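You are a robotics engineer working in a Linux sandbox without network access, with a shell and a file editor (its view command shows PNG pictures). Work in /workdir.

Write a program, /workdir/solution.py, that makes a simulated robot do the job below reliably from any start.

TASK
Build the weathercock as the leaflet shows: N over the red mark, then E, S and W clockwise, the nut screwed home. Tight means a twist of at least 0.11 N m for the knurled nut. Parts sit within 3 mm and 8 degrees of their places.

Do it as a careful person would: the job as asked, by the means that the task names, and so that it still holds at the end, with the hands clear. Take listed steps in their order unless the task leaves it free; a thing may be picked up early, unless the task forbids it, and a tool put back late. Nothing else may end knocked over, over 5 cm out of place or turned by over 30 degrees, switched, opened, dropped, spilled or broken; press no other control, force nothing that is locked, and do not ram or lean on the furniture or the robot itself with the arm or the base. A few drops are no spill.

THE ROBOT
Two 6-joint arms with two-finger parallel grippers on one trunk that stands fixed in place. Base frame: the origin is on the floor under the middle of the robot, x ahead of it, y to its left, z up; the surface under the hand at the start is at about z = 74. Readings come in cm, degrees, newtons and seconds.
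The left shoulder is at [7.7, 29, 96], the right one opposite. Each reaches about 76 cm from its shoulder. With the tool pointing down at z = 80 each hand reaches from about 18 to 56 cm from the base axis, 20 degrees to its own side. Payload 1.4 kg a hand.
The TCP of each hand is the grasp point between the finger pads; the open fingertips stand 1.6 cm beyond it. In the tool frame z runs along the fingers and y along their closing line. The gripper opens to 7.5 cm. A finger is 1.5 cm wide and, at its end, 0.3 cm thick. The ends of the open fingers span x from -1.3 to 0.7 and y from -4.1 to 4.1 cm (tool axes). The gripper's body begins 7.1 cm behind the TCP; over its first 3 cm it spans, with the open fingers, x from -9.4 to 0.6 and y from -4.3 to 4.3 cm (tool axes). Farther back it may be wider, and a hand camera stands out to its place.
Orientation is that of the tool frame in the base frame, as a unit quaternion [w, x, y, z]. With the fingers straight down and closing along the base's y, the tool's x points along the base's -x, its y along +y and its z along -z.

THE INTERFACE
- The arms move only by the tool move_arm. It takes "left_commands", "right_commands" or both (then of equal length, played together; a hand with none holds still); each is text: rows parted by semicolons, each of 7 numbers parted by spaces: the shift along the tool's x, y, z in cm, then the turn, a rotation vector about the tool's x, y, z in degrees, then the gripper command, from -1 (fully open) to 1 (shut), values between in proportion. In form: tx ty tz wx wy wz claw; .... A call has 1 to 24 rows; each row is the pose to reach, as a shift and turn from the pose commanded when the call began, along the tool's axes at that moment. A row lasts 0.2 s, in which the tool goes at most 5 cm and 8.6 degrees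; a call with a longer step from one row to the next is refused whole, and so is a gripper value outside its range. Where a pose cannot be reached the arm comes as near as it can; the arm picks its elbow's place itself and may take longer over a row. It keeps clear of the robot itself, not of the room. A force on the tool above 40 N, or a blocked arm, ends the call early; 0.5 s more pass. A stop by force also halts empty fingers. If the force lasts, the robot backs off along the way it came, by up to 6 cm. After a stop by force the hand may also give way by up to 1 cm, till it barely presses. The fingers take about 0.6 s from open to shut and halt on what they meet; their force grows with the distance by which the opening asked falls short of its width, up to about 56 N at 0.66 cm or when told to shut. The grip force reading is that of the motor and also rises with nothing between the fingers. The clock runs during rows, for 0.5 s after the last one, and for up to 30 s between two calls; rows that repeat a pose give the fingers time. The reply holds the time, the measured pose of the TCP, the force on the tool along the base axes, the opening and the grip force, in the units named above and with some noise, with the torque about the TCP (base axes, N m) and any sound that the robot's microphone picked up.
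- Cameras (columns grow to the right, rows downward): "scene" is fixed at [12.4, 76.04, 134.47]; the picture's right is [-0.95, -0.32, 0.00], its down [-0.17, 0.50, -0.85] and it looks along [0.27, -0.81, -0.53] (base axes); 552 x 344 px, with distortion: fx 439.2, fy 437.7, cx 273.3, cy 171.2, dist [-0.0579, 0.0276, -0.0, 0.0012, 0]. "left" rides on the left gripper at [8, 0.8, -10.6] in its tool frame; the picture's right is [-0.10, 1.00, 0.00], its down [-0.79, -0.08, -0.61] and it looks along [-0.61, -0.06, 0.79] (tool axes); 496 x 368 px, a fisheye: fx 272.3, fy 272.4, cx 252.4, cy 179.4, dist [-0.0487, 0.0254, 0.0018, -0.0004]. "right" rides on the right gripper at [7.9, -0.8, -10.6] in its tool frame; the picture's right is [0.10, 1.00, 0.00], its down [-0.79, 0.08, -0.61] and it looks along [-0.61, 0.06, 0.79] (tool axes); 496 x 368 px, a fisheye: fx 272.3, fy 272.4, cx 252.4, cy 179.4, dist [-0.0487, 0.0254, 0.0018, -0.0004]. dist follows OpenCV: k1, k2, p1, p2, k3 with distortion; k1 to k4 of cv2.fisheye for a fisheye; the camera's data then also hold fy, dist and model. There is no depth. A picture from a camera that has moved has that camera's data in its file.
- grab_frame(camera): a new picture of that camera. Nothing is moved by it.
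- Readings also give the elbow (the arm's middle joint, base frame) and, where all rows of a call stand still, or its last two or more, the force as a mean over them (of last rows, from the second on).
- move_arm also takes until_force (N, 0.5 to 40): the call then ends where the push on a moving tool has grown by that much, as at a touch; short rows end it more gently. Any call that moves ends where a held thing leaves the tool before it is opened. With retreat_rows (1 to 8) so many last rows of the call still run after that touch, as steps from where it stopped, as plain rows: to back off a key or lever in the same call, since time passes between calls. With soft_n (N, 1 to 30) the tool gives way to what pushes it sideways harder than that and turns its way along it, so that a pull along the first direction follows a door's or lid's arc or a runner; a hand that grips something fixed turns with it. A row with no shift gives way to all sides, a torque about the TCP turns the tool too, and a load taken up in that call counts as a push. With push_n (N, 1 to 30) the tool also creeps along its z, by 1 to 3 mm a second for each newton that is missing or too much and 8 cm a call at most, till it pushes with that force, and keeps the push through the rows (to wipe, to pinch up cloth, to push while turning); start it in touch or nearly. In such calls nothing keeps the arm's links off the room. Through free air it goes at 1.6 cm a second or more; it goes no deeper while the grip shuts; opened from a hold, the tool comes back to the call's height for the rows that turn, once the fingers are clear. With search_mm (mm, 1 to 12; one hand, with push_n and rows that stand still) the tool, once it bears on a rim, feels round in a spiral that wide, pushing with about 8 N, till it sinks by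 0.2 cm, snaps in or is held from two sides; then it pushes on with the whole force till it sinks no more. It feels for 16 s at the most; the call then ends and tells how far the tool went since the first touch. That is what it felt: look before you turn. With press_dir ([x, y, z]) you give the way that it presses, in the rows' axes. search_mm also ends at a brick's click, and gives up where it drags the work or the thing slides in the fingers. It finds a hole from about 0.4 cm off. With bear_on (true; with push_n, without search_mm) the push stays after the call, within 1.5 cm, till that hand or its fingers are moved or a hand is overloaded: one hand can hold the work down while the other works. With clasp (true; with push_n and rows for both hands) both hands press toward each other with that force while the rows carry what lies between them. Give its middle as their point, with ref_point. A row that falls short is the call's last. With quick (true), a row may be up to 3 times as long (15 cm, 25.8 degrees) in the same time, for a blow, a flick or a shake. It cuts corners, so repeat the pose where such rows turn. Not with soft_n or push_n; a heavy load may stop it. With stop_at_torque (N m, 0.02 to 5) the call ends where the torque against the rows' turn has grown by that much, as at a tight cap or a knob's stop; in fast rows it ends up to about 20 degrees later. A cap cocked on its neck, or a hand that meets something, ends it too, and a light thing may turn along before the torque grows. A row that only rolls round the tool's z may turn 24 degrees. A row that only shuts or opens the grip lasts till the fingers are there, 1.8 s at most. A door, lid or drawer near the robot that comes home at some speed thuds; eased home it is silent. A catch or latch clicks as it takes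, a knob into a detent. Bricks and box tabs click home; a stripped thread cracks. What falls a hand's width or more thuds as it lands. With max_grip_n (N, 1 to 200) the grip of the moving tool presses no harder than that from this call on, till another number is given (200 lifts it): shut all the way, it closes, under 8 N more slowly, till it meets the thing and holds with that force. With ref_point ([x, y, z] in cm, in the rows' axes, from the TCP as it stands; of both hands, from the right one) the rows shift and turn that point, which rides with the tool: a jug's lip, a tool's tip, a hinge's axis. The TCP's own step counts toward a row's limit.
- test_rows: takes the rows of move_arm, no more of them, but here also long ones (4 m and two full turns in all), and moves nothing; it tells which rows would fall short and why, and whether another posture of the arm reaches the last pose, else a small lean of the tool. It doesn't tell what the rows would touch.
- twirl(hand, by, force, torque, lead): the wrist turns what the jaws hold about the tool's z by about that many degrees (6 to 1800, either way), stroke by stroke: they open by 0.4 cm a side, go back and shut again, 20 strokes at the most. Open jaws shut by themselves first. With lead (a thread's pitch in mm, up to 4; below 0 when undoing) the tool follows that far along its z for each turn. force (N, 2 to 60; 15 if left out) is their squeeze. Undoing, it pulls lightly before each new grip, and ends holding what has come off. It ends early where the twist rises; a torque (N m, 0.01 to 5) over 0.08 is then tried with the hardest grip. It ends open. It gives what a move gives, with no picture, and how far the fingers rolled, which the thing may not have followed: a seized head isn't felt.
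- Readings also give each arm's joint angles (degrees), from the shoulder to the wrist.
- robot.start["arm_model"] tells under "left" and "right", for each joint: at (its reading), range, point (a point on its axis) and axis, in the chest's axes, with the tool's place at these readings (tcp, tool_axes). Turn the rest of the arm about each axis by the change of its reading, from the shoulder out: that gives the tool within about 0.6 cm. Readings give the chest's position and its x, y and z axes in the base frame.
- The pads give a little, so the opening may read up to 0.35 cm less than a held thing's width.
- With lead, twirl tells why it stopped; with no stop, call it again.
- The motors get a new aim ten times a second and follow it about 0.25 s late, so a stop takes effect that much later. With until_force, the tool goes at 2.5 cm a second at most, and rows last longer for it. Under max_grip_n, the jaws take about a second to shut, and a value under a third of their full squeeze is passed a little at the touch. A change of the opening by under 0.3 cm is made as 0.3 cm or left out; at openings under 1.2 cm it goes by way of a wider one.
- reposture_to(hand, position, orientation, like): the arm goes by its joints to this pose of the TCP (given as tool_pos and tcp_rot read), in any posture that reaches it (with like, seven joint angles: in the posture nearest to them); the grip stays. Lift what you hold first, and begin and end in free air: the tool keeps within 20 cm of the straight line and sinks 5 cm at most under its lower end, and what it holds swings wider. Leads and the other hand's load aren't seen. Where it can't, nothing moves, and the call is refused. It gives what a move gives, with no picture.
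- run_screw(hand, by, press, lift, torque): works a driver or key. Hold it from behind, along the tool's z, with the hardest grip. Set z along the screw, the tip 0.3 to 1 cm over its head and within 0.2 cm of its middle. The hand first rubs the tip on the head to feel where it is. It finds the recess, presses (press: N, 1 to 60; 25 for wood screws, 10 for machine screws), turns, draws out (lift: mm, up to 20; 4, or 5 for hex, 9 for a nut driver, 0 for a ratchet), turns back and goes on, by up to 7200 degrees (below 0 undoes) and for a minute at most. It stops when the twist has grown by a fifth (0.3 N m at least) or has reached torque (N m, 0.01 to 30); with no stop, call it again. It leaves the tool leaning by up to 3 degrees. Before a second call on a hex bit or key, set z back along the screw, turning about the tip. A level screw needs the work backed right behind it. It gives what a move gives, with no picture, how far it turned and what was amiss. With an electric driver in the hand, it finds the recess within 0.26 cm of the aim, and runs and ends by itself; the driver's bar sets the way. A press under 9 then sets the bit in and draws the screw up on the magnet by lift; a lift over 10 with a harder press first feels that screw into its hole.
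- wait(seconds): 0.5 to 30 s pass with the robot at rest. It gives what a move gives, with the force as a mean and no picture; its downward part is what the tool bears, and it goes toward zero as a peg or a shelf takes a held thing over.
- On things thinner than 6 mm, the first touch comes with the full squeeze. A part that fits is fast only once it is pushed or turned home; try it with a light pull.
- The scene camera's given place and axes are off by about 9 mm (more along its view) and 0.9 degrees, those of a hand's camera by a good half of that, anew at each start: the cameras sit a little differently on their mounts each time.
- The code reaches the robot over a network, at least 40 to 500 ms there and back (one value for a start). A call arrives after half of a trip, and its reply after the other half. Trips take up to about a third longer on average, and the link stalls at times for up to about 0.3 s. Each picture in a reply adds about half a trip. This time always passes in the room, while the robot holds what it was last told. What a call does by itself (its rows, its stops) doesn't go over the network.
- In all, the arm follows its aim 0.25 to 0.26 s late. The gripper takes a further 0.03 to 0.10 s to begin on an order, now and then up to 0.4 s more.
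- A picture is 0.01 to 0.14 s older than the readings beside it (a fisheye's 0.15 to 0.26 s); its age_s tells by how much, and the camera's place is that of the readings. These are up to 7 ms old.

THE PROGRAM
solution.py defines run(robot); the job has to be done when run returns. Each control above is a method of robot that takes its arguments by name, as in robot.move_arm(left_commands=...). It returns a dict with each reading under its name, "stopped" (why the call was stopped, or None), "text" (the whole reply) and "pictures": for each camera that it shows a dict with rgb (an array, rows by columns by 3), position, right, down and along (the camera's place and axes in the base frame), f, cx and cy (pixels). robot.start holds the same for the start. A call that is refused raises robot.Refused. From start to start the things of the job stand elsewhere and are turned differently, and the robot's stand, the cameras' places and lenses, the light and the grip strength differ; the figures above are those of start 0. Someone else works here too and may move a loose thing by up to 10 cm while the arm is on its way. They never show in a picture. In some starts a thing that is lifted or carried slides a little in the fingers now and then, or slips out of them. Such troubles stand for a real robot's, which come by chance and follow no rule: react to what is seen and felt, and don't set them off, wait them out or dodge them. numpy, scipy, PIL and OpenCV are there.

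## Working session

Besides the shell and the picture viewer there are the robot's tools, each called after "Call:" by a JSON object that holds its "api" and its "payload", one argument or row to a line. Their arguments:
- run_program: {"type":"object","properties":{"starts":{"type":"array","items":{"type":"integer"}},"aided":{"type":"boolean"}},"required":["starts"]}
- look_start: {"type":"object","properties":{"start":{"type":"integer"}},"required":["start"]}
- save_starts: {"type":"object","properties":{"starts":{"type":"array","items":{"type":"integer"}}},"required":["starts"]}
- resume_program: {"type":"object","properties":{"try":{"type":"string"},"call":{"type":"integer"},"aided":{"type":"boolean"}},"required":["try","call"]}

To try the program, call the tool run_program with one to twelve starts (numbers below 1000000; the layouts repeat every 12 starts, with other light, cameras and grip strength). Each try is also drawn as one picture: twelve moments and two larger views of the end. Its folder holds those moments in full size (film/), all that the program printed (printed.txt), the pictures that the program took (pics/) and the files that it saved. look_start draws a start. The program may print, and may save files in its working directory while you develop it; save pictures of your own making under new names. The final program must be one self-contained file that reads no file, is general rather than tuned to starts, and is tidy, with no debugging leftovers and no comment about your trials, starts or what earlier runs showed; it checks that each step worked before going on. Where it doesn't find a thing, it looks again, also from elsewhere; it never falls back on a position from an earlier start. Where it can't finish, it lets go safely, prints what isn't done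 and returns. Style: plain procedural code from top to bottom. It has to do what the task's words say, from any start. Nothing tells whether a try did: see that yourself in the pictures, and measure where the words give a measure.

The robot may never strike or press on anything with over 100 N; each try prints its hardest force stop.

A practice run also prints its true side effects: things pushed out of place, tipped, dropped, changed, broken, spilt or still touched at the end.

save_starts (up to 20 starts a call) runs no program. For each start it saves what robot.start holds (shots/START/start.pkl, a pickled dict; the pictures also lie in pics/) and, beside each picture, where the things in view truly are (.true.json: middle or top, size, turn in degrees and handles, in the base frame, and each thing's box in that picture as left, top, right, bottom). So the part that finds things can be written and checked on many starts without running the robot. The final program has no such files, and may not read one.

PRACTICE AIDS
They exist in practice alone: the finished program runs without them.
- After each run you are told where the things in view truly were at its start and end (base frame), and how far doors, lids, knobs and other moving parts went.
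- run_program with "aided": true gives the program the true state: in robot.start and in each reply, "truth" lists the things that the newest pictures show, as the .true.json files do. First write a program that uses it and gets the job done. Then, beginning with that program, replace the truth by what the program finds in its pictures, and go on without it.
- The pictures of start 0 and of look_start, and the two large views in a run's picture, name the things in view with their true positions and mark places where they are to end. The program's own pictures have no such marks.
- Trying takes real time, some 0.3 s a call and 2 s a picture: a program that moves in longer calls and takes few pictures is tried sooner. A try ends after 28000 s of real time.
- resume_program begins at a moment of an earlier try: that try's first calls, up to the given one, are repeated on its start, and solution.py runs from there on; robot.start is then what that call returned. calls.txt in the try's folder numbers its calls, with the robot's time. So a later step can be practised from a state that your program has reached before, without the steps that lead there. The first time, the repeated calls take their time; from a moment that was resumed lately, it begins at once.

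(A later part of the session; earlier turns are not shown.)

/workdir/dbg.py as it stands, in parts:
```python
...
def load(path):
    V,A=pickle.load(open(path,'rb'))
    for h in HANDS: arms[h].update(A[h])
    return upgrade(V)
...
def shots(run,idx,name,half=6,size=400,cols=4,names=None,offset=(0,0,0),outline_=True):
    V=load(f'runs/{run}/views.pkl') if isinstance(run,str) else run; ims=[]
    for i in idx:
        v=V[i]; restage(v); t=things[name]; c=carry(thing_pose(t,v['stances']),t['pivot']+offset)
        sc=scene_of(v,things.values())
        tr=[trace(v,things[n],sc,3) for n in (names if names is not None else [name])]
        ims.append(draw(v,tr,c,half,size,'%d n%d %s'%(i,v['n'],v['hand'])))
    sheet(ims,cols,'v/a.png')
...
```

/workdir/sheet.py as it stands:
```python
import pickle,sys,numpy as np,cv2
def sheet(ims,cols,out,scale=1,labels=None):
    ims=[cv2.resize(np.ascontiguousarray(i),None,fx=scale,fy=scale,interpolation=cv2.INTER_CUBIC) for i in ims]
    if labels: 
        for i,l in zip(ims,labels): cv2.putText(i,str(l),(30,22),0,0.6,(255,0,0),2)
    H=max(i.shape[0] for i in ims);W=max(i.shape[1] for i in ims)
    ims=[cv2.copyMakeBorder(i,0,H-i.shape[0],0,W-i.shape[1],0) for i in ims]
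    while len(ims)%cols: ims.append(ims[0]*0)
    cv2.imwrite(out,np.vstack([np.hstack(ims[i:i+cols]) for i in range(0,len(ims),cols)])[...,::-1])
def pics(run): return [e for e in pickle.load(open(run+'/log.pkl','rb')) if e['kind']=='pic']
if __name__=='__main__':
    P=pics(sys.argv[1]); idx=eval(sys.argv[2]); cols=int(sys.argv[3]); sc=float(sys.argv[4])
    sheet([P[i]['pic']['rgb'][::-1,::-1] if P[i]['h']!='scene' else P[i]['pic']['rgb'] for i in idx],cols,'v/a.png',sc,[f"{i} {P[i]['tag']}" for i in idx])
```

Call:
{"api": "run_program", "payload": {
  "starts": [1,2,3,4,5,6,7,8,9,10,11,12],
  "aided": true
}}

```text
start 1: the program ran to its end; ended at 875 s after 380 calls; force stops 0; side effects: vane east is still touched; picture: runs/028_start1/film.png
truly, at the start (base frame, cm): large copper ball middle [33.4, 11.6, 76.3], turned 89.0 degrees; compass hub middle [55.3, 16.6, 75.5], turned -95.0 degrees; north arm middle [37.7, 23.0, 74.6], turned 87.0 degrees; east arm middle [64.0, 27.4, 74.6], turned -94.0 degrees; south arm middle [68.9, 37.8, 74.6], turned -120.0 degrees; west arm middle [57.7, 47.1, 74.6], turned -67.0 degrees; small copper ball middle [33.6, 1.7, 75.6], turned 136.0 degrees; bearing ring middle [44.6, -37.9, 74.4], turned 1.0 degrees; wind arrow middle [30.6, -18.8, 75.2], turned -57.0 degrees; copper cockerel middle [60.2, -30.6, 79.1], turned 125.0 degrees; knurled nut middle [41.8, -8.1, 74.6], turned 168.0 degrees; weathercock foot middle [54.0, 1.0, 83.8], turned -90.0 degrees
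truly, at the end (base frame, cm): large copper ball middle [54.0, 1.0, 78.7], turned 37.0 degrees; compass hub middle [54.0, 1.0, 82.5], turned -89.0 degrees; north arm middle [47.2, 0.9, 83.0], turned -179.0 degrees; east arm middle [28.9, -45.9, 101.5], turned -32.0 degrees; south arm middle [68.9, 37.8, 74.6], turned -120.0 degrees; west arm middle [57.7, 47.1, 74.6], turned -67.0 degrees; bearing ring middle [44.6, -37.9, 74.4], turned 1.0 degrees; wind arrow middle [30.6, -18.8, 75.2], turned -57.0 degrees; copper cockerel middle [60.2, -30.6, 79.1], turned 125.0 degrees; knurled nut middle [41.8, -8.1, 74.6], turned 168.0 degrees
07 0.05 0.59]
  [353] eased [0.07 0.05 0.62]
  [354] eased [0.08 0.05 0.62]
  [358] over [-0.23 -0.01  0.55]
  [359] over [-0.08  0.03  0.07]
  [361] in hand 0.49 [-0.01  0.01  0.02] [ 0.2 -0.2  0.1] s0.72/177 [0.01 0.01 0.04] [ 0.  -0.   0.1] s0.65/932 [ 0.   -0.01 -0.  ] [-0.  -0.   0.1] s0.59/582 like 0.83 T[53.7, 7.7, 84.8] y88 t2
  [361] entered [-0.06  0.07  0.03]
  [362] eased [-0.04  0.06  0.63]
  [363] eased [-0.02  0.07  0.65]
  [364] eased [-0.    0.08  0.62]
  [368] over [-0.26 -0.19  0.31]
  [369] over [-0.11 -0.11  0.01]
  [371] in hand 0.49 [-0.02 -0.01  0.01] [ 0.  -0.2  0.2] s0.76/190 [0.01 0.   0.01] [-0. -0. -0.] s0.64/965 [-0.01  0.    0.  ] [ 0.  -0.  -0.6] s0.59/611 like 0.85 T[53.7, 7.6, 84.7] y88 t1
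  [371] entered [-0.1  -0.1   0.01]
  [372] eased [-0.03  0.02  0.64]
  [373] eased [-0.02  0.03  0.62]
  [374] eased [0.04 0.1  0.6 ]
Trouble: the E does not go on.
CHECKPOINT trouble 375
Not done: E, S, W, small ball, ring, arrow, nut, screwing, cockerel.
cpu 126 ............................................................................................................................................................................................................................................................................................................................................................................................................................................................................................................................................................................................................................................................................................................................................................................................................................................................................................................................................................................................................................................................................................................................................................................................................................................................................................................................................................................................................................................................................................................................................................

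start 2: the program ran to its end; ended at 431 s after 154 calls; force stops 0; side effects: none; picture: runs/028_start2/film.png
truly, at the start (base frame, cm): large copper ball middle [38.5, 17.9, 76.3], turned -5.0 degrees; compass hub middle [50.5, 45.9, 75.5], turned 4.0 degrees; north arm middle [31.4, 24.7, 74.6], turned -6.0 degrees; east arm middle [64.3, 29.5, 74.6], turned 99.0 degrees; south arm middle [55.8, 18.5, 74.6], turned 159.0 degrees; west arm middle [39.1, 1.8, 74.6], turned 146.0 degrees; small copper ball middle [52.8, -27.5, 75.6], turned -2.0 degrees; bearing ring middle [50.5, -19.4, 74.4], turned 98.0 degrees; wind arrow middle [51.4, -41.5, 75.2], turned 17.0 degrees; copper cockerel middle [34.9, -22.8, 79.1], turned -160.0 degrees; knurled nut middle [60.4, -16.8, 74.6], turned -79.0 degrees; weathercock foot middle [54.0, 1.0, 83.8], turned -90.0 degrees
truly, at the end (base frame, cm): large copper ball middle [53.9, 1.0, 78.7], turned -37.0 degrees; compass hub middle [55.0, 51.2, 75.5], turned 4.0 degrees; north arm middle [31.4, 24.7, 74.6], turned -6.0 degrees; east arm middle [64.3, 29.5, 74.6], turned 99.0 degrees; south arm middle [55.8, 18.5, 74.6], turned 159.0 degrees; west arm middle [39.1, 1.8, 74.6], turned 146.0 degrees; small copper ball middle [52.8, -27.5, 75.6], turned -2.0 degrees; bearing ring middle [50.5, -19.4, 74.4], turned 98.0 degrees; wind arrow middle [51.4, -41.5, 75.2], turned 17.0 degrees; copper cockerel middle [34.9, -22.8, 79.1], turned -160.0 degrees; knurled nut middle [60.4, -16.8, 74.6], turned -79.0 degrees
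.  -0.  -0.1] s0.80/290 like 0.92 T[54.3, 1.4, 97.1] y-36 t0
  [126] over [-0.07  0.04  0.59]
  [127] over [-0.1   0.01 -1.18]
  [129] in hand 5.12 [ 0.01  0.01 -0.03] [-0.3  0.1  0.1] s0.70/233 [-0.03 -0.   -0.  ] [ 0. -0. -0.] s0.84/274 like 0.90 T[53.9, 1.0, 94.8] y-36 t2
  [129] entered [-0.16  0.05 -1.21]
  [139] lower [-0.06 -0.02 -0.08] 0.2 [-2.3, -0.9, 1.7]
  [141] in hand 5.11 [ 0.03 -0.02 -0.05] [-0.3 -0.9 -0.2] s0.58/170 [ 0.02  0.07 -0.01] [-0.   0.  -0.7] s0.77/331 like 0.54 T[53.9, 1.0, 78.7] y-37 t0
  [141] down [-0.19 -0.1  -0.16]
  [145] seated [-0.05 -0.06 -0.13] [0.3 0.2 2.6] s0.65/174 like 0.80 T[53.9, 1.0, 78.7] y-37 t0
CHECKPOINT large ball 147
  [147] hub l start t52 az-27 p2.4 c3.0 r40 > l seat t52 az-32 p2.4 c3.0 r42
  [150] seen 5.0 [-0.01 -0.02 -0.  ] [ 0.  -0.  -1.6] s0.05/270 like -0.09 T[55.0, 51.2, 75.5] y4 t0
Trouble: the hub is not where it was.
CHECKPOINT trouble 150
Not done: hub, N, E, S, W, small ball, ring, arrow, nut, screwing, cockerel.
cpu 103 .........................................................................................................................................................................................................................................................................................................................................................................................................................................................................................................................................................................................................................................................................................................................................................................................................................................................................................................................................................................................................................................................................................................................................................................................................................................................................................................................................................................................................................................................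...................................................................................................

start 3: the program ran to its end; ended at 628 s after 288 calls; force stops 0; side effects: none; picture: runs/028_start3/film.png
truly, at the start (base frame, cm): large copper ball middle [43.3, 18.2, 76.3], turned 172.0 degrees; compass hub middle [56.5, 22.2, 75.5], turned 148.0 degrees; north arm middle [70.4, 10.9, 74.6], turned 42.0 degrees; east arm middle [34.5, 33.9, 74.6], turned 129.0 degrees; south arm middle [64.3, 35.7, 74.6], turned 106.0 degrees; west arm middle [33.0, 10.2, 74.6], turned -12.0 degrees; small copper ball middle [33.0, -10.5, 75.6], turned 78.0 degrees; bearing ring middle [43.0, -40.8, 74.4], turned -53.0 degrees; wind arrow middle [47.2, -20.5, 75.2], turned 50.0 degrees; copper cockerel middle [63.1, -15.0, 79.1], turned -156.0 degrees; knurled nut middle [38.1, -1.5, 74.6], turned -34.0 degrees
truly, at the end (base frame, cm): large copper ball middle [54.0, 1.0, 78.7], turned 94.0 degrees; compass hub middle [54.0, 1.0, 82.5], turned 90.0 degrees; north arm middle [38.5, -17.9, 74.6], turned 166.0 degrees; east arm middle [34.5, 33.9, 74.6], turned 129.0 degrees; south arm middle [64.3, 35.7, 74.6], turned 106.0 degrees; west arm middle [33.0, 10.2, 74.6], turned -12.0 degrees; small copper ball middle [33.0, -10.5, 75.6], turned 78.0 degrees; bearing ring middle [43.0, -40.8, 74.4], turned -53.0 degrees; wind arrow middle [47.2, -20.5, 75.2], turned 50.0 degrees; copper cockerel middle [63.1, -15.0, 79.1], turned -156.0 degrees; knurled nut middle [38.1, -1.5, 74.6], turned -34.0 degrees
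t t90 az84 p3.0 c4.0 r10
  [269] seen 5.0 [-0.09 -0.07  0.01] [-0.  -0.1 -0.1] s0.61/269 like 0.93 T[38.6, -17.9, 74.6] y166 t90
  [271] seen 2.0 [-0.02  0.01  0.  ] [-0.1 -0.1  0.2] s0.61/542 like 0.92 T[38.6, -17.9, 74.6] y166 t90
  [277] off [ 0.01 -0.05 -0.06 -0.69 -0.4   0.11] gap 0.47 0.5 [-0.04 -0.01 -0.04]
  [279] in hand 0.47 [-0.15 -0.03  0.18] [ 1.9 -1.4 -0. ] s0.74/203 like 0.95 T[38.5, -17.9, 78.3] y166 t89
CHECKPOINT N 279
  [279] N r rest(back 41,-18) t12 az-1 p3.0 c4.0 r49 > r rest(back 41,-18) t12 az-14 p3.0 c4.0 r48 > r seat t90 az84 p3.0 c4.0 r10
  [281] in hand 0.47 [-0.05 -0.01  0.09] [ 0.5 -0.7 -0.1] s0.77/204 like 0.95 T[38.7, -17.9, 78.8] y166 t88
  [283] lower [-0.01  0.05 -0.11] 0.1 [0.6, 0.1, 1.5]
  [286] lies [-0.12  0.07  0.01] [-0.  -0.1  0.2] s0.60/269 like 0.92 T[38.5, -17.9, 74.6] y166 t90
CHECKPOINT N 286
Trouble: no way to bring the N to its place.
CHECKPOINT trouble 286
Not done: N, E, S, W, small ball, ring, arrow, nut, screwing, cockerel.
cpu 124 .........................................................................................................................................................................................................................................................................................................................................................................................................................................................................................................................................................................................................................................................................................................................................................................................................................................................................................................................................................................................................................................................................................................................................................................................................................................................................................................................................................................................................................................................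...................................................................................................

start 4: the program ran to its end; ended at 505 s after 193 calls; force stops 0; side effects: none; picture: runs/028_start4/film.png
truly, at the start (base frame, cm): large copper ball middle [32.9, 15.4, 76.3], turned -123.0 degrees; compass hub middle [61.1, 11.1, 75.5], turned 81.0 degrees; north arm middle [48.9, 13.4, 74.6], turned 84.0 degrees; east arm middle [69.8, 33.5, 74.6], turned -124.0 degrees; south arm middle [34.6, 5.3, 74.6], turned 134.0 degrees; west arm middle [52.2, 32.9, 75.7], turned 28.0 degrees; small copper ball middle [38.0, -46.0, 75.6], turned -51.0 degrees; bearing ring middle [49.0, -28.8, 74.4], turned 64.0 degrees; wind arrow middle [37.4, -18.3, 75.2], turned -157.0 degrees; copper cockerel middle [70.6, -35.2, 79.1], turned -83.0 degrees; knurled nut middle [54.4, -16.8, 74.6], turned -105.0 degrees; weathercock foot middle [54.0, -4.0, 83.8], turned -90.0 degrees
truly, at the end (base frame, cm): large copper ball middle [53.9, -4.0, 78.7], turned -144.0 degrees; compass hub middle [54.0, -4.0, 82.5], turned 1.0 degrees; north arm middle [41.6, -11.1, 74.6], turned -156.0 degrees; east arm middle [69.8, 33.5, 74.6], turned -124.0 degrees; south arm middle [34.6, 5.3, 74.6], turned 134.0 degrees; west arm middle [52.2, 32.9, 75.7], turned 28.0 degrees; small copper ball middle [38.0, -46.0, 75.6], turned -51.0 degrees; bearing ring middle [49.0, -28.8, 74.4], turned 64.0 degrees; wind arrow middle [37.4, -18.3, 75.2], turned -157.0 degrees; copper cockerel middle [70.6, -35.2, 79.1], turned -83.0 degrees; knurled nut middle [54.4, -16.8, 74.6], turned -105.0 degrees
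6 -0.18  0.05] [ 0.  -0.2  0.6] s0.64/231 like 0.93 T[37.9, -7.2, 74.6] y-159 t90
CHECKPOINT N 176
  [176] N r start t17 az23 p3.0 c4.0 r44 > r seat t90 az80 p3.0 c4.0 r10
  [182] seen 5.0 [-0.01  0.16 -0.01] [-0.   0.  -0.3] s0.61/258 like 0.93 T[37.9, -7.2, 74.6] y-159 t90
  [184] seen 2.0 [ 0.01  0.03 -0.03] [-0.1 -0.  -0.2] s0.60/527 like 0.92 T[37.9, -7.2, 74.6] y-159 t90
  [188] off [-0.04 -0.08 -0.02  0.15  0.22 -0.2 ] gap 0.48 0.5 [ 0.01 -0.11  0.02]
  [190] in hand 0.48 [-0.17  0.    0.25] [ 1.2 -2.1 -1. ] s0.75/190 like 0.95 T[37.9, -7.5, 78.6] y-158 t90
CHECKPOINT N 190
  [190] N r seat t91 az83 p3.0 c4.0 r7
!! call 191 stopped in row 10 (right hand): the held thing left the tool; the commanded pose is now the measured one []
Trouble: the right arm did not get there (stopped in row 10 (right hand): the held thing left the tool; the commanded pose is now the measured one).
CHECKPOINT trouble 191
Not done: N, E, S, W, small ball, ring, arrow, nut, screwing, cockerel.
cpu 113 .........................................................................................................................................................................................................................................................................................................................................................................................................................................................................................................................................................................................................................................................................................................................................................................................................................................................................................................................................................................................................................................................................................................................................................................................................................................................................................................................................................................................................................................................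...................................................................................................

start 5: the program ran to its end; ended at 742 s after 292 calls; force stops 0; side effects: vane west is still touched; picture: runs/028_start5/film.png
truly, at the start (base frame, cm): large copper ball middle [35.7, 14.5, 76.3], turned 57.0 degrees; compass hub middle [44.2, 33.2, 75.5], turned 142.0 degrees; north arm middle [43.1, 47.5, 74.6], turned -69.0 degrees; east arm middle [69.2, 32.5, 74.6], turned 175.0 degrees; south arm middle [75.1, 42.6, 74.6], turned -157.0 degrees; west arm middle [59.1, 31.3, 74.6], turned 71.0 degrees; small copper ball middle [35.8, 3.5, 75.6], turned -87.0 degrees; bearing ring middle [49.5, 0.5, 74.4], turned 151.0 degrees; wind arrow middle [48.1, -24.2, 75.2], turned -161.0 degrees; copper cockerel middle [62.5, -1.7, 79.1], turned -129.0 degrees; knurled nut middle [43.9, -3.0, 74.6], turned 65.0 degrees; weathercock foot middle [59.0, 16.0, 83.8], turned -90.0 degrees
truly, at the end (base frame, cm): large copper ball middle [59.0, 16.0, 78.7], turned 103.0 degrees; compass hub middle [59.0, 16.0, 82.5], turned 87.0 degrees; north arm middle [52.2, 16.3, 83.0], turned 177.0 degrees; east arm middle [59.4, 22.7, 83.0], turned 87.0 degrees; south arm middle [75.1, 42.6, 74.6], turned -157.0 degrees; west arm middle [26.1, 48.4, 99.6], turned 123.0 degrees; small copper ball middle [35.8, 3.5, 75.6], turned -87.0 degrees; bearing ring middle [49.5, 0.5, 74.4], turned 151.0 degrees; wind arrow middle [48.1, -24.2, 75.2], turned -161.0 degrees; copper cockerel middle [62.5, -1.7, 79.1], turned -129.0 degrees; knurled nut middle [43.9, -3.0, 74.6], turned 65.0 degrees
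.01 0.02 0.05] [0.1 0.  0.5] s0.76/314 [ 0.1  -0.07  0.06] [-0.  -0.   0.1] s0.66/1101 [-0.   -0.01  0.  ] [ 0.  -0.   0.1] s0.63/701 like 0.69 T[59.4, 22.7, 83.2] y86 t1
  [274] down [0.09 0.07 0.09]
  [278] seated [-0.08  0.02 -0.02] [ 0.1 -1.8  0.2] s0.75/318 like 0.76 T[59.4, 22.7, 83.0] y87 t2
CHECKPOINT E 281
  [281] S
  [281] aside W l start t55 az-25 p0.1 c8.0 r49 > l rest(g 34,-16) t55 az-71 p0.1 c8.0 r45
  [284] seen 5.0 [ 0.01 -0.01 -0.01] [ 0.1  0.1 -0.8] s0.76/177 like 0.82 T[59.1, 31.3, 74.6] y71 t90
  [286] seen 2.0 [ 0.03  0.01 -0.02] [0.1 0.2 0.9] s0.75/375 like 0.76 T[59.1, 31.3, 74.6] y71 t90
  [288] off [ 0.06  0.06 -0.04  0.2   0.08  0.22] gap 1.46 1.6 [ 0.05  0.07 -0.02]
  [290] in hand 1.46 [-0.02 -0.04 -0.02] [0.4 1.9 0.4] s0.69/197 like 0.79 T[58.9, 31.2, 78.3] y71 t91
  [290] aside W l rest(g 34,-16) t57 az-70 p0.1 c8.0 r46
Trouble: no clear way for the left arm.
CHECKPOINT trouble 290
Not done: S, W, small ball, ring, arrow, nut, screwing, cockerel.
cpu 168 .........................................................................................................................................................................................................................................................................................................................................................................................................................................................................................................................................................................................................................................................................................................................................................................................................................................................................................................................................................................................................................................................................................................................................................................................................................................................................................................................................................................................................................................................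...................................................................................................

start 6: the program ran to its end; ended at 365 s after 128 calls; force stops 0; side effects: none; picture: runs/028_start6/film.png
truly, at the start (base frame, cm): large copper ball middle [30.5, 38.9, 76.3], turned -57.0 degrees; compass hub middle [50.3, 26.8, 75.5], turned -154.0 degrees; north arm middle [58.5, 46.1, 74.6], turned -177.0 degrees; east arm middle [63.9, 29.1, 74.6], turned -109.0 degrees; south arm middle [34.8, 12.1, 74.6], turned -111.0 degrees; west arm middle [32.8, 26.6, 74.6], turned 128.0 degrees; small copper ball middle [55.2, -5.9, 75.6], turned 27.0 degrees; bearing ring middle [66.0, 9.4, 74.4], turned 74.0 degrees; wind arrow middle [27.8, -14.5, 75.2], turned 101.0 degrees; copper cockerel middle [47.5, -19.3, 79.1], turned 68.0 degrees; knurled nut middle [45.5, -1.7, 74.6], turned -153.0 degrees; weathercock foot middle [54.0, 11.0, 83.8], turned -90.0 degrees
truly, at the end (base frame, cm): large copper ball middle [54.0, 10.9, 78.7], turned -82.0 degrees; compass hub middle [50.3, 26.8, 75.5], turned -154.0 degrees; north arm middle [58.5, 46.1, 74.6], turned -177.0 degrees; east arm middle [63.9, 29.1, 74.6], turned -109.0 degrees; south arm middle [34.8, 12.1, 74.6], turned -111.0 degrees; west arm middle [32.8, 26.6, 74.6], turned 128.0 degrees; small copper ball middle [55.2, -5.9, 75.6], turned 27.0 degrees; bearing ring middle [66.0, 9.4, 74.4], turned 74.0 degrees; wind arrow middle [27.8, -14.5, 75.2], turned 101.0 degrees; copper cockerel middle [47.5, -19.3, 79.1], turned 68.0 degrees; knurled nut middle [45.5, -1.7, 74.6], turned -153.0 degrees
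8] lower [-0.05 -0.02  0.01] 0.4 [-6.9, -0.9, 0.7]
  [110] in hand 5.2 [ 0.01  0.01 -0.1 ] [-0.6 -1.4 -0.8] s0.72/254 [-0.1  -0.01 -0.22] [0.  0.  0.6] s0.75/376 like 0.84 T[54.1, 11.0, 78.9] y-83 t1
  [110] down [0.02 0.03 0.43]
  [111] eased [ 0.01 -0.02  0.01]
  [112] eased [ 0.01 -0.04 -0.  ]
  [115] lower [-0.03 -0.11  0.12] 0.6 [-6.1, 1.2, 4.4]
  [117] in hand 5.18 [ 0.03 -0.   -0.05] [-0.  -1.3 -0.1] s0.77/256 [-0.03  0.   -0.1 ] [-0.  -0.   0.7] s0.74/388 like 0.83 T[54.0, 10.9, 78.7] y-82 t2
  [117] down [-0.01 -0.03  0.25]
  [121] seated [ 0.03 -0.    0.08] [1.2 0.4 0.8] s0.77/225 like 0.88 T[54.0, 10.9, 78.7] y-82 t0
CHECKPOINT large ball 123
  [123] aside ring l start t48 az-39 p0.5 c3.0 r26 > l rest(g 37,-11) t48 az-54 p0.5 c3.0 r47
  [126] seen 5.0 [-0.03 -0.01 -0.01] [0.  0.1 0.4] s0.74/65 like -0.01 T[66.0, 9.4, 74.4] y74 t0
Trouble: the ring is not where it was.
CHECKPOINT trouble 126
Not done: hub, N, E, S, W, small ball, ring, arrow, nut, screwing, cockerel.
cpu 81 .........................................................................................................................................................................................................................................................................................................................................................................................................................................................................................................................................................................................................................................................................................................................................................................................................................................................................................................................................................................................................................................................................................................................................................................................................................................................................................................................................................................................................................................................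...................................................................................................

start 7: the program ran to its end; ended at 447 s after 173 calls; force stops 0; side effects: none; picture: runs/028_start7/film.png
truly, at the start (base frame, cm): large copper ball middle [46.0, 16.6, 76.3], turned -11.0 degrees; compass hub middle [35.1, -4.5, 75.5], turned 60.0 degrees; north arm middle [65.8, 33.9, 74.6], turned 69.0 degrees; east arm middle [31.5, 28.8, 74.6], turned -51.0 degrees; south arm middle [36.1, 10.0, 74.6], turned 124.0 degrees; west arm middle [56.1, 17.5, 74.6], turned 46.0 degrees; small copper ball middle [45.0, -32.5, 75.6], turned 42.0 degrees; bearing ring middle [46.3, -25.7, 74.4], turned 45.0 degrees; wind arrow middle [38.1, -16.1, 75.2], turned 2.0 degrees; copper cockerel middle [66.6, -18.9, 79.1], turned 100.0 degrees; knurled nut middle [53.3, -34.0, 74.6], turned -119.0 degrees
truly, at the end (base frame, cm): large copper ball middle [54.0, 1.0, 78.7], turned -71.0 degrees; compass hub middle [54.0, 1.0, 82.5], turned 90.0 degrees; north arm middle [66.7, 33.4, 74.6], turned 81.0 degrees; east arm middle [31.5, 28.8, 74.6], turned -51.0 degrees; south arm middle [36.1, 10.0, 74.6], turned 124.0 degrees; west arm middle [56.1, 17.5, 74.6], turned 46.0 degrees; small copper ball middle [45.0, -32.5, 75.6], turned 42.0 degrees; bearing ring middle [46.3, -25.7, 74.4], turned 45.0 degrees; wind arrow middle [38.1, -16.1, 75.2], turned 2.0 degrees; copper cockerel middle [66.6, -18.9, 79.1], turned 100.0 degrees; knurled nut middle [53.3, -34.0, 74.6], turned -119.0 degrees
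9/284 like 0.91 T[54.0, 1.0, 82.6] y90 t1
  [155] down [ 0.01 -0.01 -0.02]
  [159] seated [ 0.01 -0.01 -0.07] [0.1 0.1 0.5] s0.84/455 like 0.89 T[54.0, 1.0, 82.5] y90 t0
CHECKPOINT hub 161
  [161] N l start t38 az-28 p0.1 c8.0 r23 > l rest(back 26,-5) t38 az-145 p0.1 c8.0 r30 > r rest(back 26,-5) t12 az130 p3.0 c4.0 r34 > r seat t90 az80 p3.0 c4.0 r10
  [164] seen 5.0 [ 0.08 -0.01  0.01] [0.  0.1 0.3] s0.72/161 like 0.85 T[65.8, 33.9, 74.6] y69 t90
  [166] seen 2.0 [0.06 0.01 0.01] [0.1 0.1 0. ] s0.72/330 like 0.82 T[65.8, 33.9, 74.6] y69 t90
  [170] off [ 0.04 -0.02  0.05 -0.07  0.22 -0.2 ] gap 1.48 1.6 [-0.02 -0.06 -0.02]
!! call 171 stopped in row 6 (left hand): the held thing left the tool; the commanded pose is now the measured one []
Trouble: the left arm did not get there (stopped in row 6 (left hand): the held thing left the tool; the commanded pose is now the measured one).
CHECKPOINT trouble 171
Not done: N, E, S, W, small ball, ring, arrow, nut, screwing, cockerel.
cpu 113 .........................................................................................................................................................................................................................................................................................................................................................................................................................................................................................................................................................................................................................................................................................................................................................................................................................................................................................................................................................................................................................................................................................................................................................................................................................................................................................................................................................................................................................................................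...................................................................................................

start 8: the program ran to its end; ended at 873 s after 377 calls; force stops 0; side effects: vane east is still touched; picture: runs/028_start8/film.png
truly, at the start (base frame, cm): large copper ball middle [45.9, 24.7, 76.3], turned -114.0 degrees; compass hub middle [56.7, 20.4, 75.5], turned -30.0 degrees; north arm middle [35.4, 19.4, 74.6], turned -138.0 degrees; east arm middle [66.4, 21.5, 74.6], turned 91.0 degrees; south arm middle [39.2, 40.9, 74.6], turned -34.0 degrees; west arm middle [42.4, 9.3, 74.6], turned -179.0 degrees; small copper ball middle [45.8, -30.3, 75.6], turned -20.0 degrees; bearing ring middle [45.9, -17.2, 74.4], turned 144.0 degrees; wind arrow middle [27.3, -25.6, 75.2], turned -44.0 degrees; copper cockerel middle [70.8, -28.6, 79.1], turned -125.0 degrees; knurled nut middle [60.1, -13.0, 74.6], turned 95.0 degrees; weathercock foot middle [54.0, 1.0, 83.8], turned -90.0 degrees
truly, at the end (base frame, cm): large copper ball middle [54.1, 1.0, 78.7], turned -140.0 degrees; compass hub middle [54.0, 1.0, 82.5], turned -86.0 degrees; north arm middle [47.2, 0.5, 83.0], turned -176.0 degrees; east arm middle [29.4, -45.2, 100.6], turned -37.0 degrees; south arm middle [39.2, 40.9, 74.6], turned -34.0 degrees; west arm middle [42.4, 9.3, 74.6], turned -179.0 degrees; small copper ball middle [45.8, -30.3, 75.6], turned -20.0 degrees; bearing ring middle [45.9, -17.2, 74.4], turned 144.0 degrees; wind arrow middle [27.3, -25.6, 75.2], turned -44.0 degrees; copper cockerel middle [70.8, -28.6, 79.1], turned -125.0 degrees; knurled nut middle [60.1, -13.0, 74.6], turned 95.0 degrees
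12 0.1  0.55]
  [350] eased [0.13 0.1  0.52]
  [351] eased [0.12 0.11 0.53]
  [355] over [-0.14 -0.19  0.44]
  [356] over [-0.02 -0.12 -0.02]
  [358] in hand 0.49 [-0.04  0.01  0.06] [ 0.2 -0.3  0. ] s0.70/166 [ 0.03  0.01 -0.02] [0.  0.  0.1] s0.62/783 [0.01 0.01 0.01] [0.  0.  0.5] s0.51/423 like 0.76 T[53.5, 7.5, 84.7] y91 t0
  [358] entered [ 0.06 -0.11 -0.01]
  [359] eased [0.07 0.01 0.62]
  [360] eased [-0.03  0.14  0.61]
  [361] eased [-0.06  0.11  0.59]
  [365] over [-0.19 -0.17  0.57]
  [366] over [-0.12  0.06 -0.02]
  [368] in hand 0.49 [ 0.04 -0.   -0.04] [-1.1  0.7 -0. ] s0.66/183 [ 0.04  0.02 -0.04] [-0.   0.  -0.2] s0.62/747 [ 0.01 -0.01 -0.  ] [-0.   0.  -0.5] s0.50/389 like 0.83 T[53.3, 7.7, 84.7] y91 t0
  [368] entered [-0.32  0.01  0.01]
  [369] eased [-0.11  0.35  0.64]
  [370] eased [-0.02  0.28  0.63]
  [371] eased [-0.01  0.13  0.6 ]
Trouble: the E does not go on.
CHECKPOINT trouble 372
Not done: E, S, W, small ball, ring, arrow, nut, screwing, cockerel.
cpu 136 .........................................................................................................................................................................................................................................................................................................................................................................................................................................................................................................................................................................................................................................................................................................................................................................................................................................................................................................................................................................................................................................................................................................................................................................................................................................................................................................................................................................................................................................................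...................................................................................................

start 9: the program ran to its end; ended at 319 s after 97 calls; force stops 0; side effects: vane big ball is still touched; picture: runs/028_start9/film.png
truly, at the start (base frame, cm): large copper ball middle [37.5, 12.6, 76.3], turned 127.0 degrees; compass hub middle [66.4, 31.8, 75.5], turned 6.0 degrees; north arm middle [37.3, 45.2, 74.6], turned -2.0 degrees; east arm middle [70.7, 52.7, 74.6], turned -40.0 degrees; south arm middle [35.9, 26.8, 74.6], turned -105.0 degrees; west arm middle [52.9, 26.3, 74.6], turned 145.0 degrees; small copper ball middle [45.1, -25.6, 75.6], turned -161.0 degrees; bearing ring middle [55.3, -9.5, 74.4], turned -80.0 degrees; wind arrow middle [48.6, -1.6, 75.2], turned 12.0 degrees; copper cockerel middle [34.5, -22.9, 79.1], turned -26.0 degrees; knurled nut middle [65.7, 0.8, 74.6], turned 85.0 degrees; weathercock foot middle [54.0, 11.0, 83.8], turned -90.0 degrees
truly, at the end (base frame, cm): large copper ball middle [27.9, 45.2, 100.9], turned -62.0 degrees; compass hub middle [66.4, 31.8, 75.5], turned 6.0 degrees; north arm middle [37.3, 45.2, 74.6], turned -2.0 degrees; east arm middle [70.7, 52.7, 74.6], turned -40.0 degrees; south arm middle [35.9, 26.8, 74.6], turned -105.0 degrees; west arm middle [52.9, 26.3, 74.6], turned 145.0 degrees; small copper ball middle [45.1, -25.6, 75.6], turned -161.0 degrees; bearing ring middle [55.3, -9.5, 74.4], turned -80.0 degrees; wind arrow middle [48.6, -1.6, 75.2], turned 12.0 degrees; copper cockerel middle [34.5, -22.9, 79.1], turned -26.0 degrees; knurled nut middle [65.7, 0.8, 74.6], turned 85.0 degrees
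 27.15 74.59] 3.02 T[35.9, 26.8, 74.6] y-105 t90
  [79] found N [36.19 45.47 74.56] 3.01 T[37.3, 45.2, 74.6] y-2 t90
  [79] found nut [65.18  1.77 74.59] 3.62 T[65.7, 0.8, 74.6] y85 t0
  [79] found ring [55.06 -8.63 74.48] 3.03 T[55.3, -9.5, 74.4] y-80 t0
CHECKPOINT surveyed 79
  [79] large ball l start t42 az49^ p2.3 c0.2 r39 > l seat t42 az-89^ p2.3 c0.2 r21
  [82] seen 5.0 [ 0.09 -0.12  0.04] [ 0.2 -0.1 -0.4] s0.76/174 like 0.67 T[37.5, 12.6, 76.3] y127 t0
  [84] seen 2.0 [ 0.01 -0.01  0.05] [ 0.3 -0.1  0.1] s0.80/374 like 0.72 T[37.5, 12.6, 76.3] y127 t0
  [89] off [ 0.01  0.01 -0.07 -0.6  -0.1   0.22] gap 5.18 5.2 [ 0.01  0.01 -0.08]
  [91] in hand 5.18 [ 0.14 -0.02 -0.24] [ 0.1 -0.9  0.1] s0.70/233 like 0.76 T[37.4, 12.7, 80.2] y127 t1
CHECKPOINT large ball 91
  [91] large ball l seat t43 az40^ p2.3 c0.2 r12
Trouble: the right camera finds no place to look from.
CHECKPOINT trouble 93
Not done: large ball, hub, N, E, S, W, small ball, ring, arrow, nut, screwing, cockerel.
cpu 77 .........................................................................................................................................................................................................................................................................................................................................................................................................................................................................................................................................................................................................................................................................................................................................................................................................................................................................................................................................................................................................................................................................................................................................................................................................................................................................................................................................................................................................................................................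...................................................................................................

start 10: the program ran to its end; ended at 2108 s after 907 calls; force stops 0; side effects: none; picture: runs/028_start10/film.png
truly, at the start (base frame, cm): large copper ball middle [25.7, 21.1, 76.3], turned 50.0 degrees; compass hub middle [51.3, 17.3, 75.5], turned 147.0 degrees; north arm middle [47.8, 40.7, 74.6], turned -14.0 degrees; east arm middle [41.0, 24.4, 75.8], turned 86.0 degrees; south arm middle [67.4, 36.8, 74.6], turned 116.0 degrees; west arm middle [34.6, 25.1, 74.6], turned -146.0 degrees; small copper ball middle [68.8, -12.2, 75.6], turned -83.0 degrees; bearing ring middle [35.4, -6.5, 74.4], turned 166.0 degrees; wind arrow middle [34.5, -38.9, 75.2], turned -178.0 degrees; copper cockerel middle [48.1, -25.3, 79.1], turned 2.0 degrees; knurled nut middle [52.5, -19.1, 74.6], turned -13.0 degrees; weathercock foot middle [54.0, 1.0, 83.8], turned -90.0 degrees
truly, at the end (base frame, cm): large copper ball middle [54.0, 1.0, 78.7], turned -11.0 degrees; compass hub middle [54.0, 1.0, 82.5], turned 88.0 degrees; north arm middle [47.2, 1.2, 83.0], turned 178.0 degrees; east arm middle [54.2, 7.8, 83.0], turned 88.0 degrees; south arm middle [60.8, 0.8, 83.0], turned -2.0 degrees; west arm middle [53.8, -5.9, 83.1], turned -92.0 degrees; small copper ball middle [53.9, 1.0, 85.6], turned -59.0 degrees; bearing ring middle [54.0, 1.0, 87.6], turned -145.0 degrees; wind arrow middle [53.9, 0.9, 89.2], turned -78.0 degrees; copper cockerel middle [32.6, -10.2, 75.1], turned -65.0 degrees; knurled nut middle [54.0, 1.0, 91.2], turned 31.0 degrees
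seen 2.0 [ 0.08  0.01 -0.04] [-0.1  0.  -0. ] s0.70/287 like 0.90 T[48.1, -25.3, 79.1] y2 t0
  [887] off [ 0.11  0.01  0.02  0.05  0.31 -0.18] gap 0.96 1.0 [0.05 0.01 0.06]
  [889] in hand 0.96 [-0.09  0.01  0.14] [ 0.7  0.5 -0.6] s0.42/181 like 0.91 T[47.7, -25.3, 82.7] y3 t1
CHECKPOINT cockerel 889
  [889] cockerel r rest(base 39,-6) t33 az-17 p5.2 c0.0 r47 > l rest(base 39,-6) t61 az-18 p5.2 c0.0 r48 > l seat t60 az-68 p5.2 c0.0 r33
  [893] in hand 0.96 [-0.14  0.04  0.21] [ 0.3  2.3 -0.4] s0.66/132 like 0.90 T[38.9, -6.7, 83.2] y-18 t1
  [895] lower [0.14 0.08 0.03] 0.4 [-1.5, 0.0, 1.2]
  [898] lies [ 0.03  0.17 -0.  ] [-0.1  0.   0.7] s0.67/146 like 0.92 T[39.0, -6.6, 79.1] y-17 t0
CHECKPOINT cockerel 898
  [898] cockerel l start t61 az-17 p5.2 c0.0 r47 > l seat t60 az-68 p5.2 c0.0 r33
  [904] seen 5.0 [ 0.06 -0.27 -0.01] [-0.  -0.  -4.2] s0.26/148 like 0.21 T[36.3, -6.9, 78.9] y-21 t31
Trouble: the cockerel is not where it was.
CHECKPOINT trouble 904
Not done: cockerel.
cpu 181 .........................................................................................................................................................................................................................................................................................................................................................................................................................................................................................................................................................................................................................................................................................................................................................................................................................................................................................................................................................................................................................................................................................................................................................................................................................................................................................................................................................................................................................................................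...................................................................................................

start 11: the program ran to its end; ended at 933 s after 377 calls; force stops 0; side effects: none; picture: runs/028_start11/film.png
truly, at the start (base frame, cm): large copper ball middle [47.4, 25.3, 76.3], turned -47.0 degrees; compass hub middle [57.6, 26.2, 75.5], turned 173.0 degrees; north arm middle [63.0, 39.2, 74.6], turned 61.0 degrees; east arm middle [47.8, 50.3, 75.8], turned 65.0 degrees; south arm middle [38.9, 35.1, 74.6], turned -37.0 degrees; west arm middle [33.5, 10.4, 74.6], turned -90.0 degrees; small copper ball middle [38.5, -3.0, 75.6], turned -31.0 degrees; bearing ring middle [67.6, -19.3, 74.4], turned -133.0 degrees; wind arrow middle [47.1, -10.9, 75.2], turned -79.0 degrees; copper cockerel middle [60.4, -5.5, 79.1], turned -114.0 degrees; knurled nut middle [37.9, -29.2, 74.6], turned -120.0 degrees; weathercock foot middle [54.0, 11.0, 83.8], turned -90.0 degrees
truly, at the end (base frame, cm): large copper ball middle [54.1, 10.9, 78.7], turned 173.0 degrees; compass hub middle [54.0, 11.0, 82.5], turned 179.0 degrees; north arm middle [47.2, 11.1, 83.0], turned 179.0 degrees; east arm middle [54.1, 17.8, 83.0], turned 89.0 degrees; south arm middle [60.8, 10.9, 83.0], turned -1.0 degrees; west arm middle [53.9, 4.1, 83.1], turned -91.0 degrees; small copper ball middle [40.9, -7.9, 75.6], turned -32.0 degrees; bearing ring middle [67.6, -19.3, 74.4], turned -133.0 degrees; wind arrow middle [47.1, -10.9, 75.2], turned -79.0 degrees; copper cockerel middle [60.4, -5.5, 79.1], turned -114.0 degrees; knurled nut middle [37.9, -29.2, 74.6], turned -120.0 degrees
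  0.52]
  [359] over [-0.05 -0.04 -0.98]
  [361] in hand 1.47 [-0.02  0.01  0.03] [-0.3  0.   0.6] s0.65/185 [0.01 0.02 0.08] [-0.   0.  -0.2] s0.72/1485 [-0.01 -0.   -0.03] [ 0.   0.  -0.2] s0.73/1069 like 0.87 T[53.9, 4.1, 83.6] y-91 t1
  [361] entered [-0.07 -0.02 -1.04]
  [362] lower [-0.12  0.02  0.02] 0.2 [-0.7, -1.4, 2.5]
  [364] in hand 1.47 [-0.04  0.02 -0.01] [-0.1 -0.3 -0.1] s0.66/172 [-0.    0.    0.01] [-0.   0.  -0.2] s0.72/1485 [-0.01 -0.   -0.02] [-0.   0.  -0.2] s0.73/1058 like 0.88 T[53.9, 4.1, 83.1] y-90 t2
  [364] down [-0.07  0.01  0.1 ]
  [368] seated [ 0.02  0.02 -0.01] [-0.2  0.6  0.3] s0.72/244 like 0.86 T[53.9, 4.1, 83.1] y-91 t2
CHECKPOINT W 370
  [370] small ball l start t48 az-74 p1.6 c0.2 r51 > l seat t48 az-32 p1.6 c0.2 r46
  [373] seen 5.0 [ 0.05  0.13 -0.01] [-0.  0. -0.] s0.13/94 like 0.14 T[40.9, -7.9, 75.6] y-32 t0
Trouble: the small ball is not where it was.
CHECKPOINT trouble 373
Not done: small ball, ring, arrow, nut, screwing, cockerel.
cpu 142 .........................................................................................................................................................................................................................................................................................................................................................................................................................................................................................................................................................................................................................................................................................................................................................................................................................................................................................................................................................................................................................................................................................................................................................................................................................................................................................................................................................................................................................................................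...................................................................................................

start 12: the program ran to its end; ended at 935 s after 363 calls; force stops 0; side effects: vane east is still touched; picture: runs/028_start12/film.png
truly, at the start (base frame, cm): large copper ball middle [54.5, 34.2, 76.3], turned -177.0 degrees; compass hub middle [29.0, -3.4, 75.5], turned -35.0 degrees; north arm middle [60.9, 13.8, 74.6], turned 27.0 degrees; east arm middle [44.9, 14.4, 74.6], turned -1.0 degrees; south arm middle [34.9, 16.6, 74.6], turned -29.0 degrees; west arm middle [43.0, -3.2, 74.6], turned -67.0 degrees; small copper ball middle [47.5, -29.6, 75.6], turned 73.0 degrees; bearing ring middle [55.6, -23.0, 74.4], turned -138.0 degrees; wind arrow middle [27.9, -21.9, 75.2], turned 45.0 degrees; copper cockerel middle [64.9, -26.6, 79.1], turned -64.0 degrees; knurled nut middle [59.1, -15.2, 74.6], turned -43.0 degrees; weathercock foot middle [54.0, -4.0, 83.8], turned -90.0 degrees
truly, at the end (base frame, cm): large copper ball middle [54.1, -4.1, 78.7], turned 173.0 degrees; compass hub middle [54.0, -4.1, 82.5], turned 3.0 degrees; north arm middle [47.3, -4.4, 83.0], turned -177.0 degrees; east arm middle [29.1, -44.9, 100.7], turned -37.0 degrees; south arm middle [34.9, 16.6, 74.6], turned -29.0 degrees; west arm middle [43.0, -3.2, 74.6], turned -67.0 degrees; small copper ball middle [47.5, -29.6, 75.6], turned 73.0 degrees; bearing ring middle [55.6, -23.0, 74.4], turned -138.0 degrees; wind arrow middle [27.9, -21.9, 75.2], turned 45.0 degrees; copper cockerel middle [64.9, -26.6, 79.1], turned -64.0 degrees; knurled nut middle [59.1, -15.2, 74.6], turned -43.0 degrees
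0.11 0.63]
  [336] eased [0.01 0.14 0.62]
  [337] eased [-0.08  0.35  0.56]
  [341] over [-0.23  0.01  0.48]
  [342] over [-0.07  0.07 -0.01]
  [344] in hand 0.49 [-0.01 -0.    0.01] [-0.  -0.3  0.1] s0.68/212 [-0.01  0.02  0.04] [-0.   0.   0.2] s0.68/759 [ 0.   -0.01  0.  ] [-0.  -0.   0.9] s0.61/451 like 0.89 T[53.7, 2.6, 84.7] y88 t2
  [344] entered [ 0.    0.1  -0.02]
  [345] eased [-0.    0.11  0.62]
  [346] eased [-0.03  0.07  0.6 ]
  [347] eased [-0.02  0.1   0.56]
  [351] over [-0.15 -0.18  0.57]
  [352] over [-0.13 -0.04 -0.01]
  [354] in hand 0.49 [ 0.  0. -0.] [ 0.2 -0.   0. ] s0.65/205 [ 0.   -0.01 -0.  ] [-0.   0.  -0.1] s0.68/772 [-0.  0.  0.] [-0.  -0.   0.1] s0.59/461 like 0.87 T[53.5, 2.5, 84.7] y88 t1
  [354] entered [-0.13 -0.03 -0.02]
  [355] eased [-0.03  0.07  0.61]
  [356] eased [-0.01  0.11  0.6 ]
  [357] eased [-0.01  0.15  0.57]
Trouble: the E does not go on.
CHECKPOINT trouble 358
Not done: E, S, W, small ball, ring, arrow, nut, screwing, cockerel.
cpu 144 .........................................................................................................................................................................................................................................................................................................................................................................................................................................................................................................................................................................................................................................................................................................................................................................................................................................................................................................................................................................................................................................................................................................................................................................................................................................................................................................................................................................................................................................................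...................................................................................................
```

```bash
cd /workdir
grep -n "^ *\[[0-9]*\] E " runs/028_start{1,8,12,10,5,11}/printed.txt | grep -v "rest\|start t" | cut -c1-140; awk '/\] E r seat/{f=1} f' runs/028_start1/printed.txt | cut -c1-215 | head -22;  awk '/\] E r start/{f=1} f' runs/028_start1/printed.txt | cut -c1-215 | head -6
```

```text
runs/028_start1/printed.txt:110:  [269] E r seat t89 az2 p2.2 c1.3 r28
runs/028_start8/printed.txt:110:  [265] E r seat t89 az2 p2.2 c1.3 r21
runs/028_start12/printed.txt:100:  [251] E r seat t88 az-4 p2.2 c1.3 r14
runs/028_start10/printed.txt:84:  [223] E l seat t30 az-90^ p0.8 c3.0 r13
runs/028_start5/printed.txt:99:  [248] E l seat t53 az-2 p1.5 c8.0 r46
runs/028_start11/printed.txt:101:  [250] E l seat t2 az111 p0.8 c0.8 r12
  [269] E r seat t89 az2 p2.2 c1.3 r28
  [275] in hand 0.49 [-0.03 -0.    0.08] [-0.8 -1.2 -0.4] s0.73/199 [-0.08  0.07 -0.04] [-0.  0. -0.] s0.67/911 [ 0.01 -0.    0.02] [-0.  0. -0.] s0.62/591 like 0.78 T[54.3, 7.7, 85.9] y88 t2
  [278] over [-0.02 -0.21  0.34]
  [279] over [ 0.21 -0.18 -0.24]
  [281] in hand 0.49 [-0.03  0.01  0.06] [ 0.3 -0.3  0. ] s0.73/173 [ 0.02  0.04 -0.15] [-0.   0.  -0.1] s0.65/950 [-0.01  0.01  0.  ] [ 0.  -0.  -0.1] s0.58/590 like 0.81 T[54.5, 7.7, 84.6] y84 t1
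  [281] entered [ 0.11  0.03 -0.08]
  [282] eased [0.12 0.05 0.59]
  [283] eased [0.09 0.04 0.55]
  [284] eased [0.07 0.03 0.55]
  [288] over [ 0.1  -0.22  0.48]
  [289] over [ 0.12 -0.01 -0.32]
  [291] in hand 0.49 [ 0.01 -0.   -0.01] [-0.1  0.  -0. ] s0.75/164 [-0.04  0.01 -0.01] [ 0.   0.  -0.2] s0.66/947 [-0.01  0.   -0.01] [ 0.  -0.  -0.3] s0.60/587 like 0.80 T[54.5, 7.7, 84.4] y84 t1
  [291] entered [ 0.11  0.01 -0.32]
  [292] eased [ 0.12 -0.    0.31]
  [293] eased [0.12 0.02 0.32]
  [294] eased [0.11 0.01 0.29]
  [298] over [-0.03 -0.12  0.58]
  [299] over [ 0.1  -0.16  0.  ]
  [301] in hand 0.49 [-0.01  0.01  0.01] [-0.2 -0.1  0.1] s0.71/182 [ 0.01  0.05 -0.01] [-0.   0.  -0.2] s0.66/963 [-0.   -0.   -0.01] [ 0.   0.  -0.2] s0.60/601 like 0.81 T[54.5, 7.5, 84.7] y83 t2
  [301] entered [ 0.04 -0.14  0.02]
  [302] eased [0.06 0.1  0.57]
  [303] eased [0.06 0.09 0.55]
  [257] E r start t0 az-36 p2.2 c1.3 r30 > r seat t90 az1 p2.2 c1.3 r26
  [263] seen 5.0 [0.03 0.2  0.  ] [ 0.   0.  -3.1] s0.42/212 like 0.85 T[27.6, -4.5, 74.6] y146 t90
  [265] seen 2.0 [-0.03  0.03 -0.01] [-0.  -0.  -0.5] s0.39/412 like 0.81 T[27.6, -4.5, 74.6] y146 t90
  [267] off [-0.09 -0.02  0.02 -0.19 -0.04 -0.18] gap 0.49 0.5 [-0.12 -0.07  0.05]
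  [269] in hand 0.49 [-0.05 -0.01 -0.04] [ 0.9  0.1 -0.4] s0.58/111 like 0.72 T[27.2, -4.6, 78.6] y142 t90
CHECKPOINT E 269
```

```bash
cd /workdir; cat > t16.py <<'E'
from dbg import *
import sys
V=load(f'runs/{sys.argv[1]}/views.pkl'); name=sys.argv[2]; idx=eval(sys.argv[3]); half=float(sys.argv[4]) if len(sys.argv)>4 else 7
off=eval(sys.argv[5]) if len(sys.argv)>5 else (0,0,0)
idx=[i if i<0 else next(k for k,v in enumerate(V) if v['n']>=i) for i in idx]
shots(V,idx,name,half=half,size=620,cols=min(3,len(idx)),names=[name]+sys.argv[6:],offset=off)
E
python3 t16.py 028_start1 E "[-2,-1]" 7 "(-2,0,0)" hub foot
```

```text
(no output)
```

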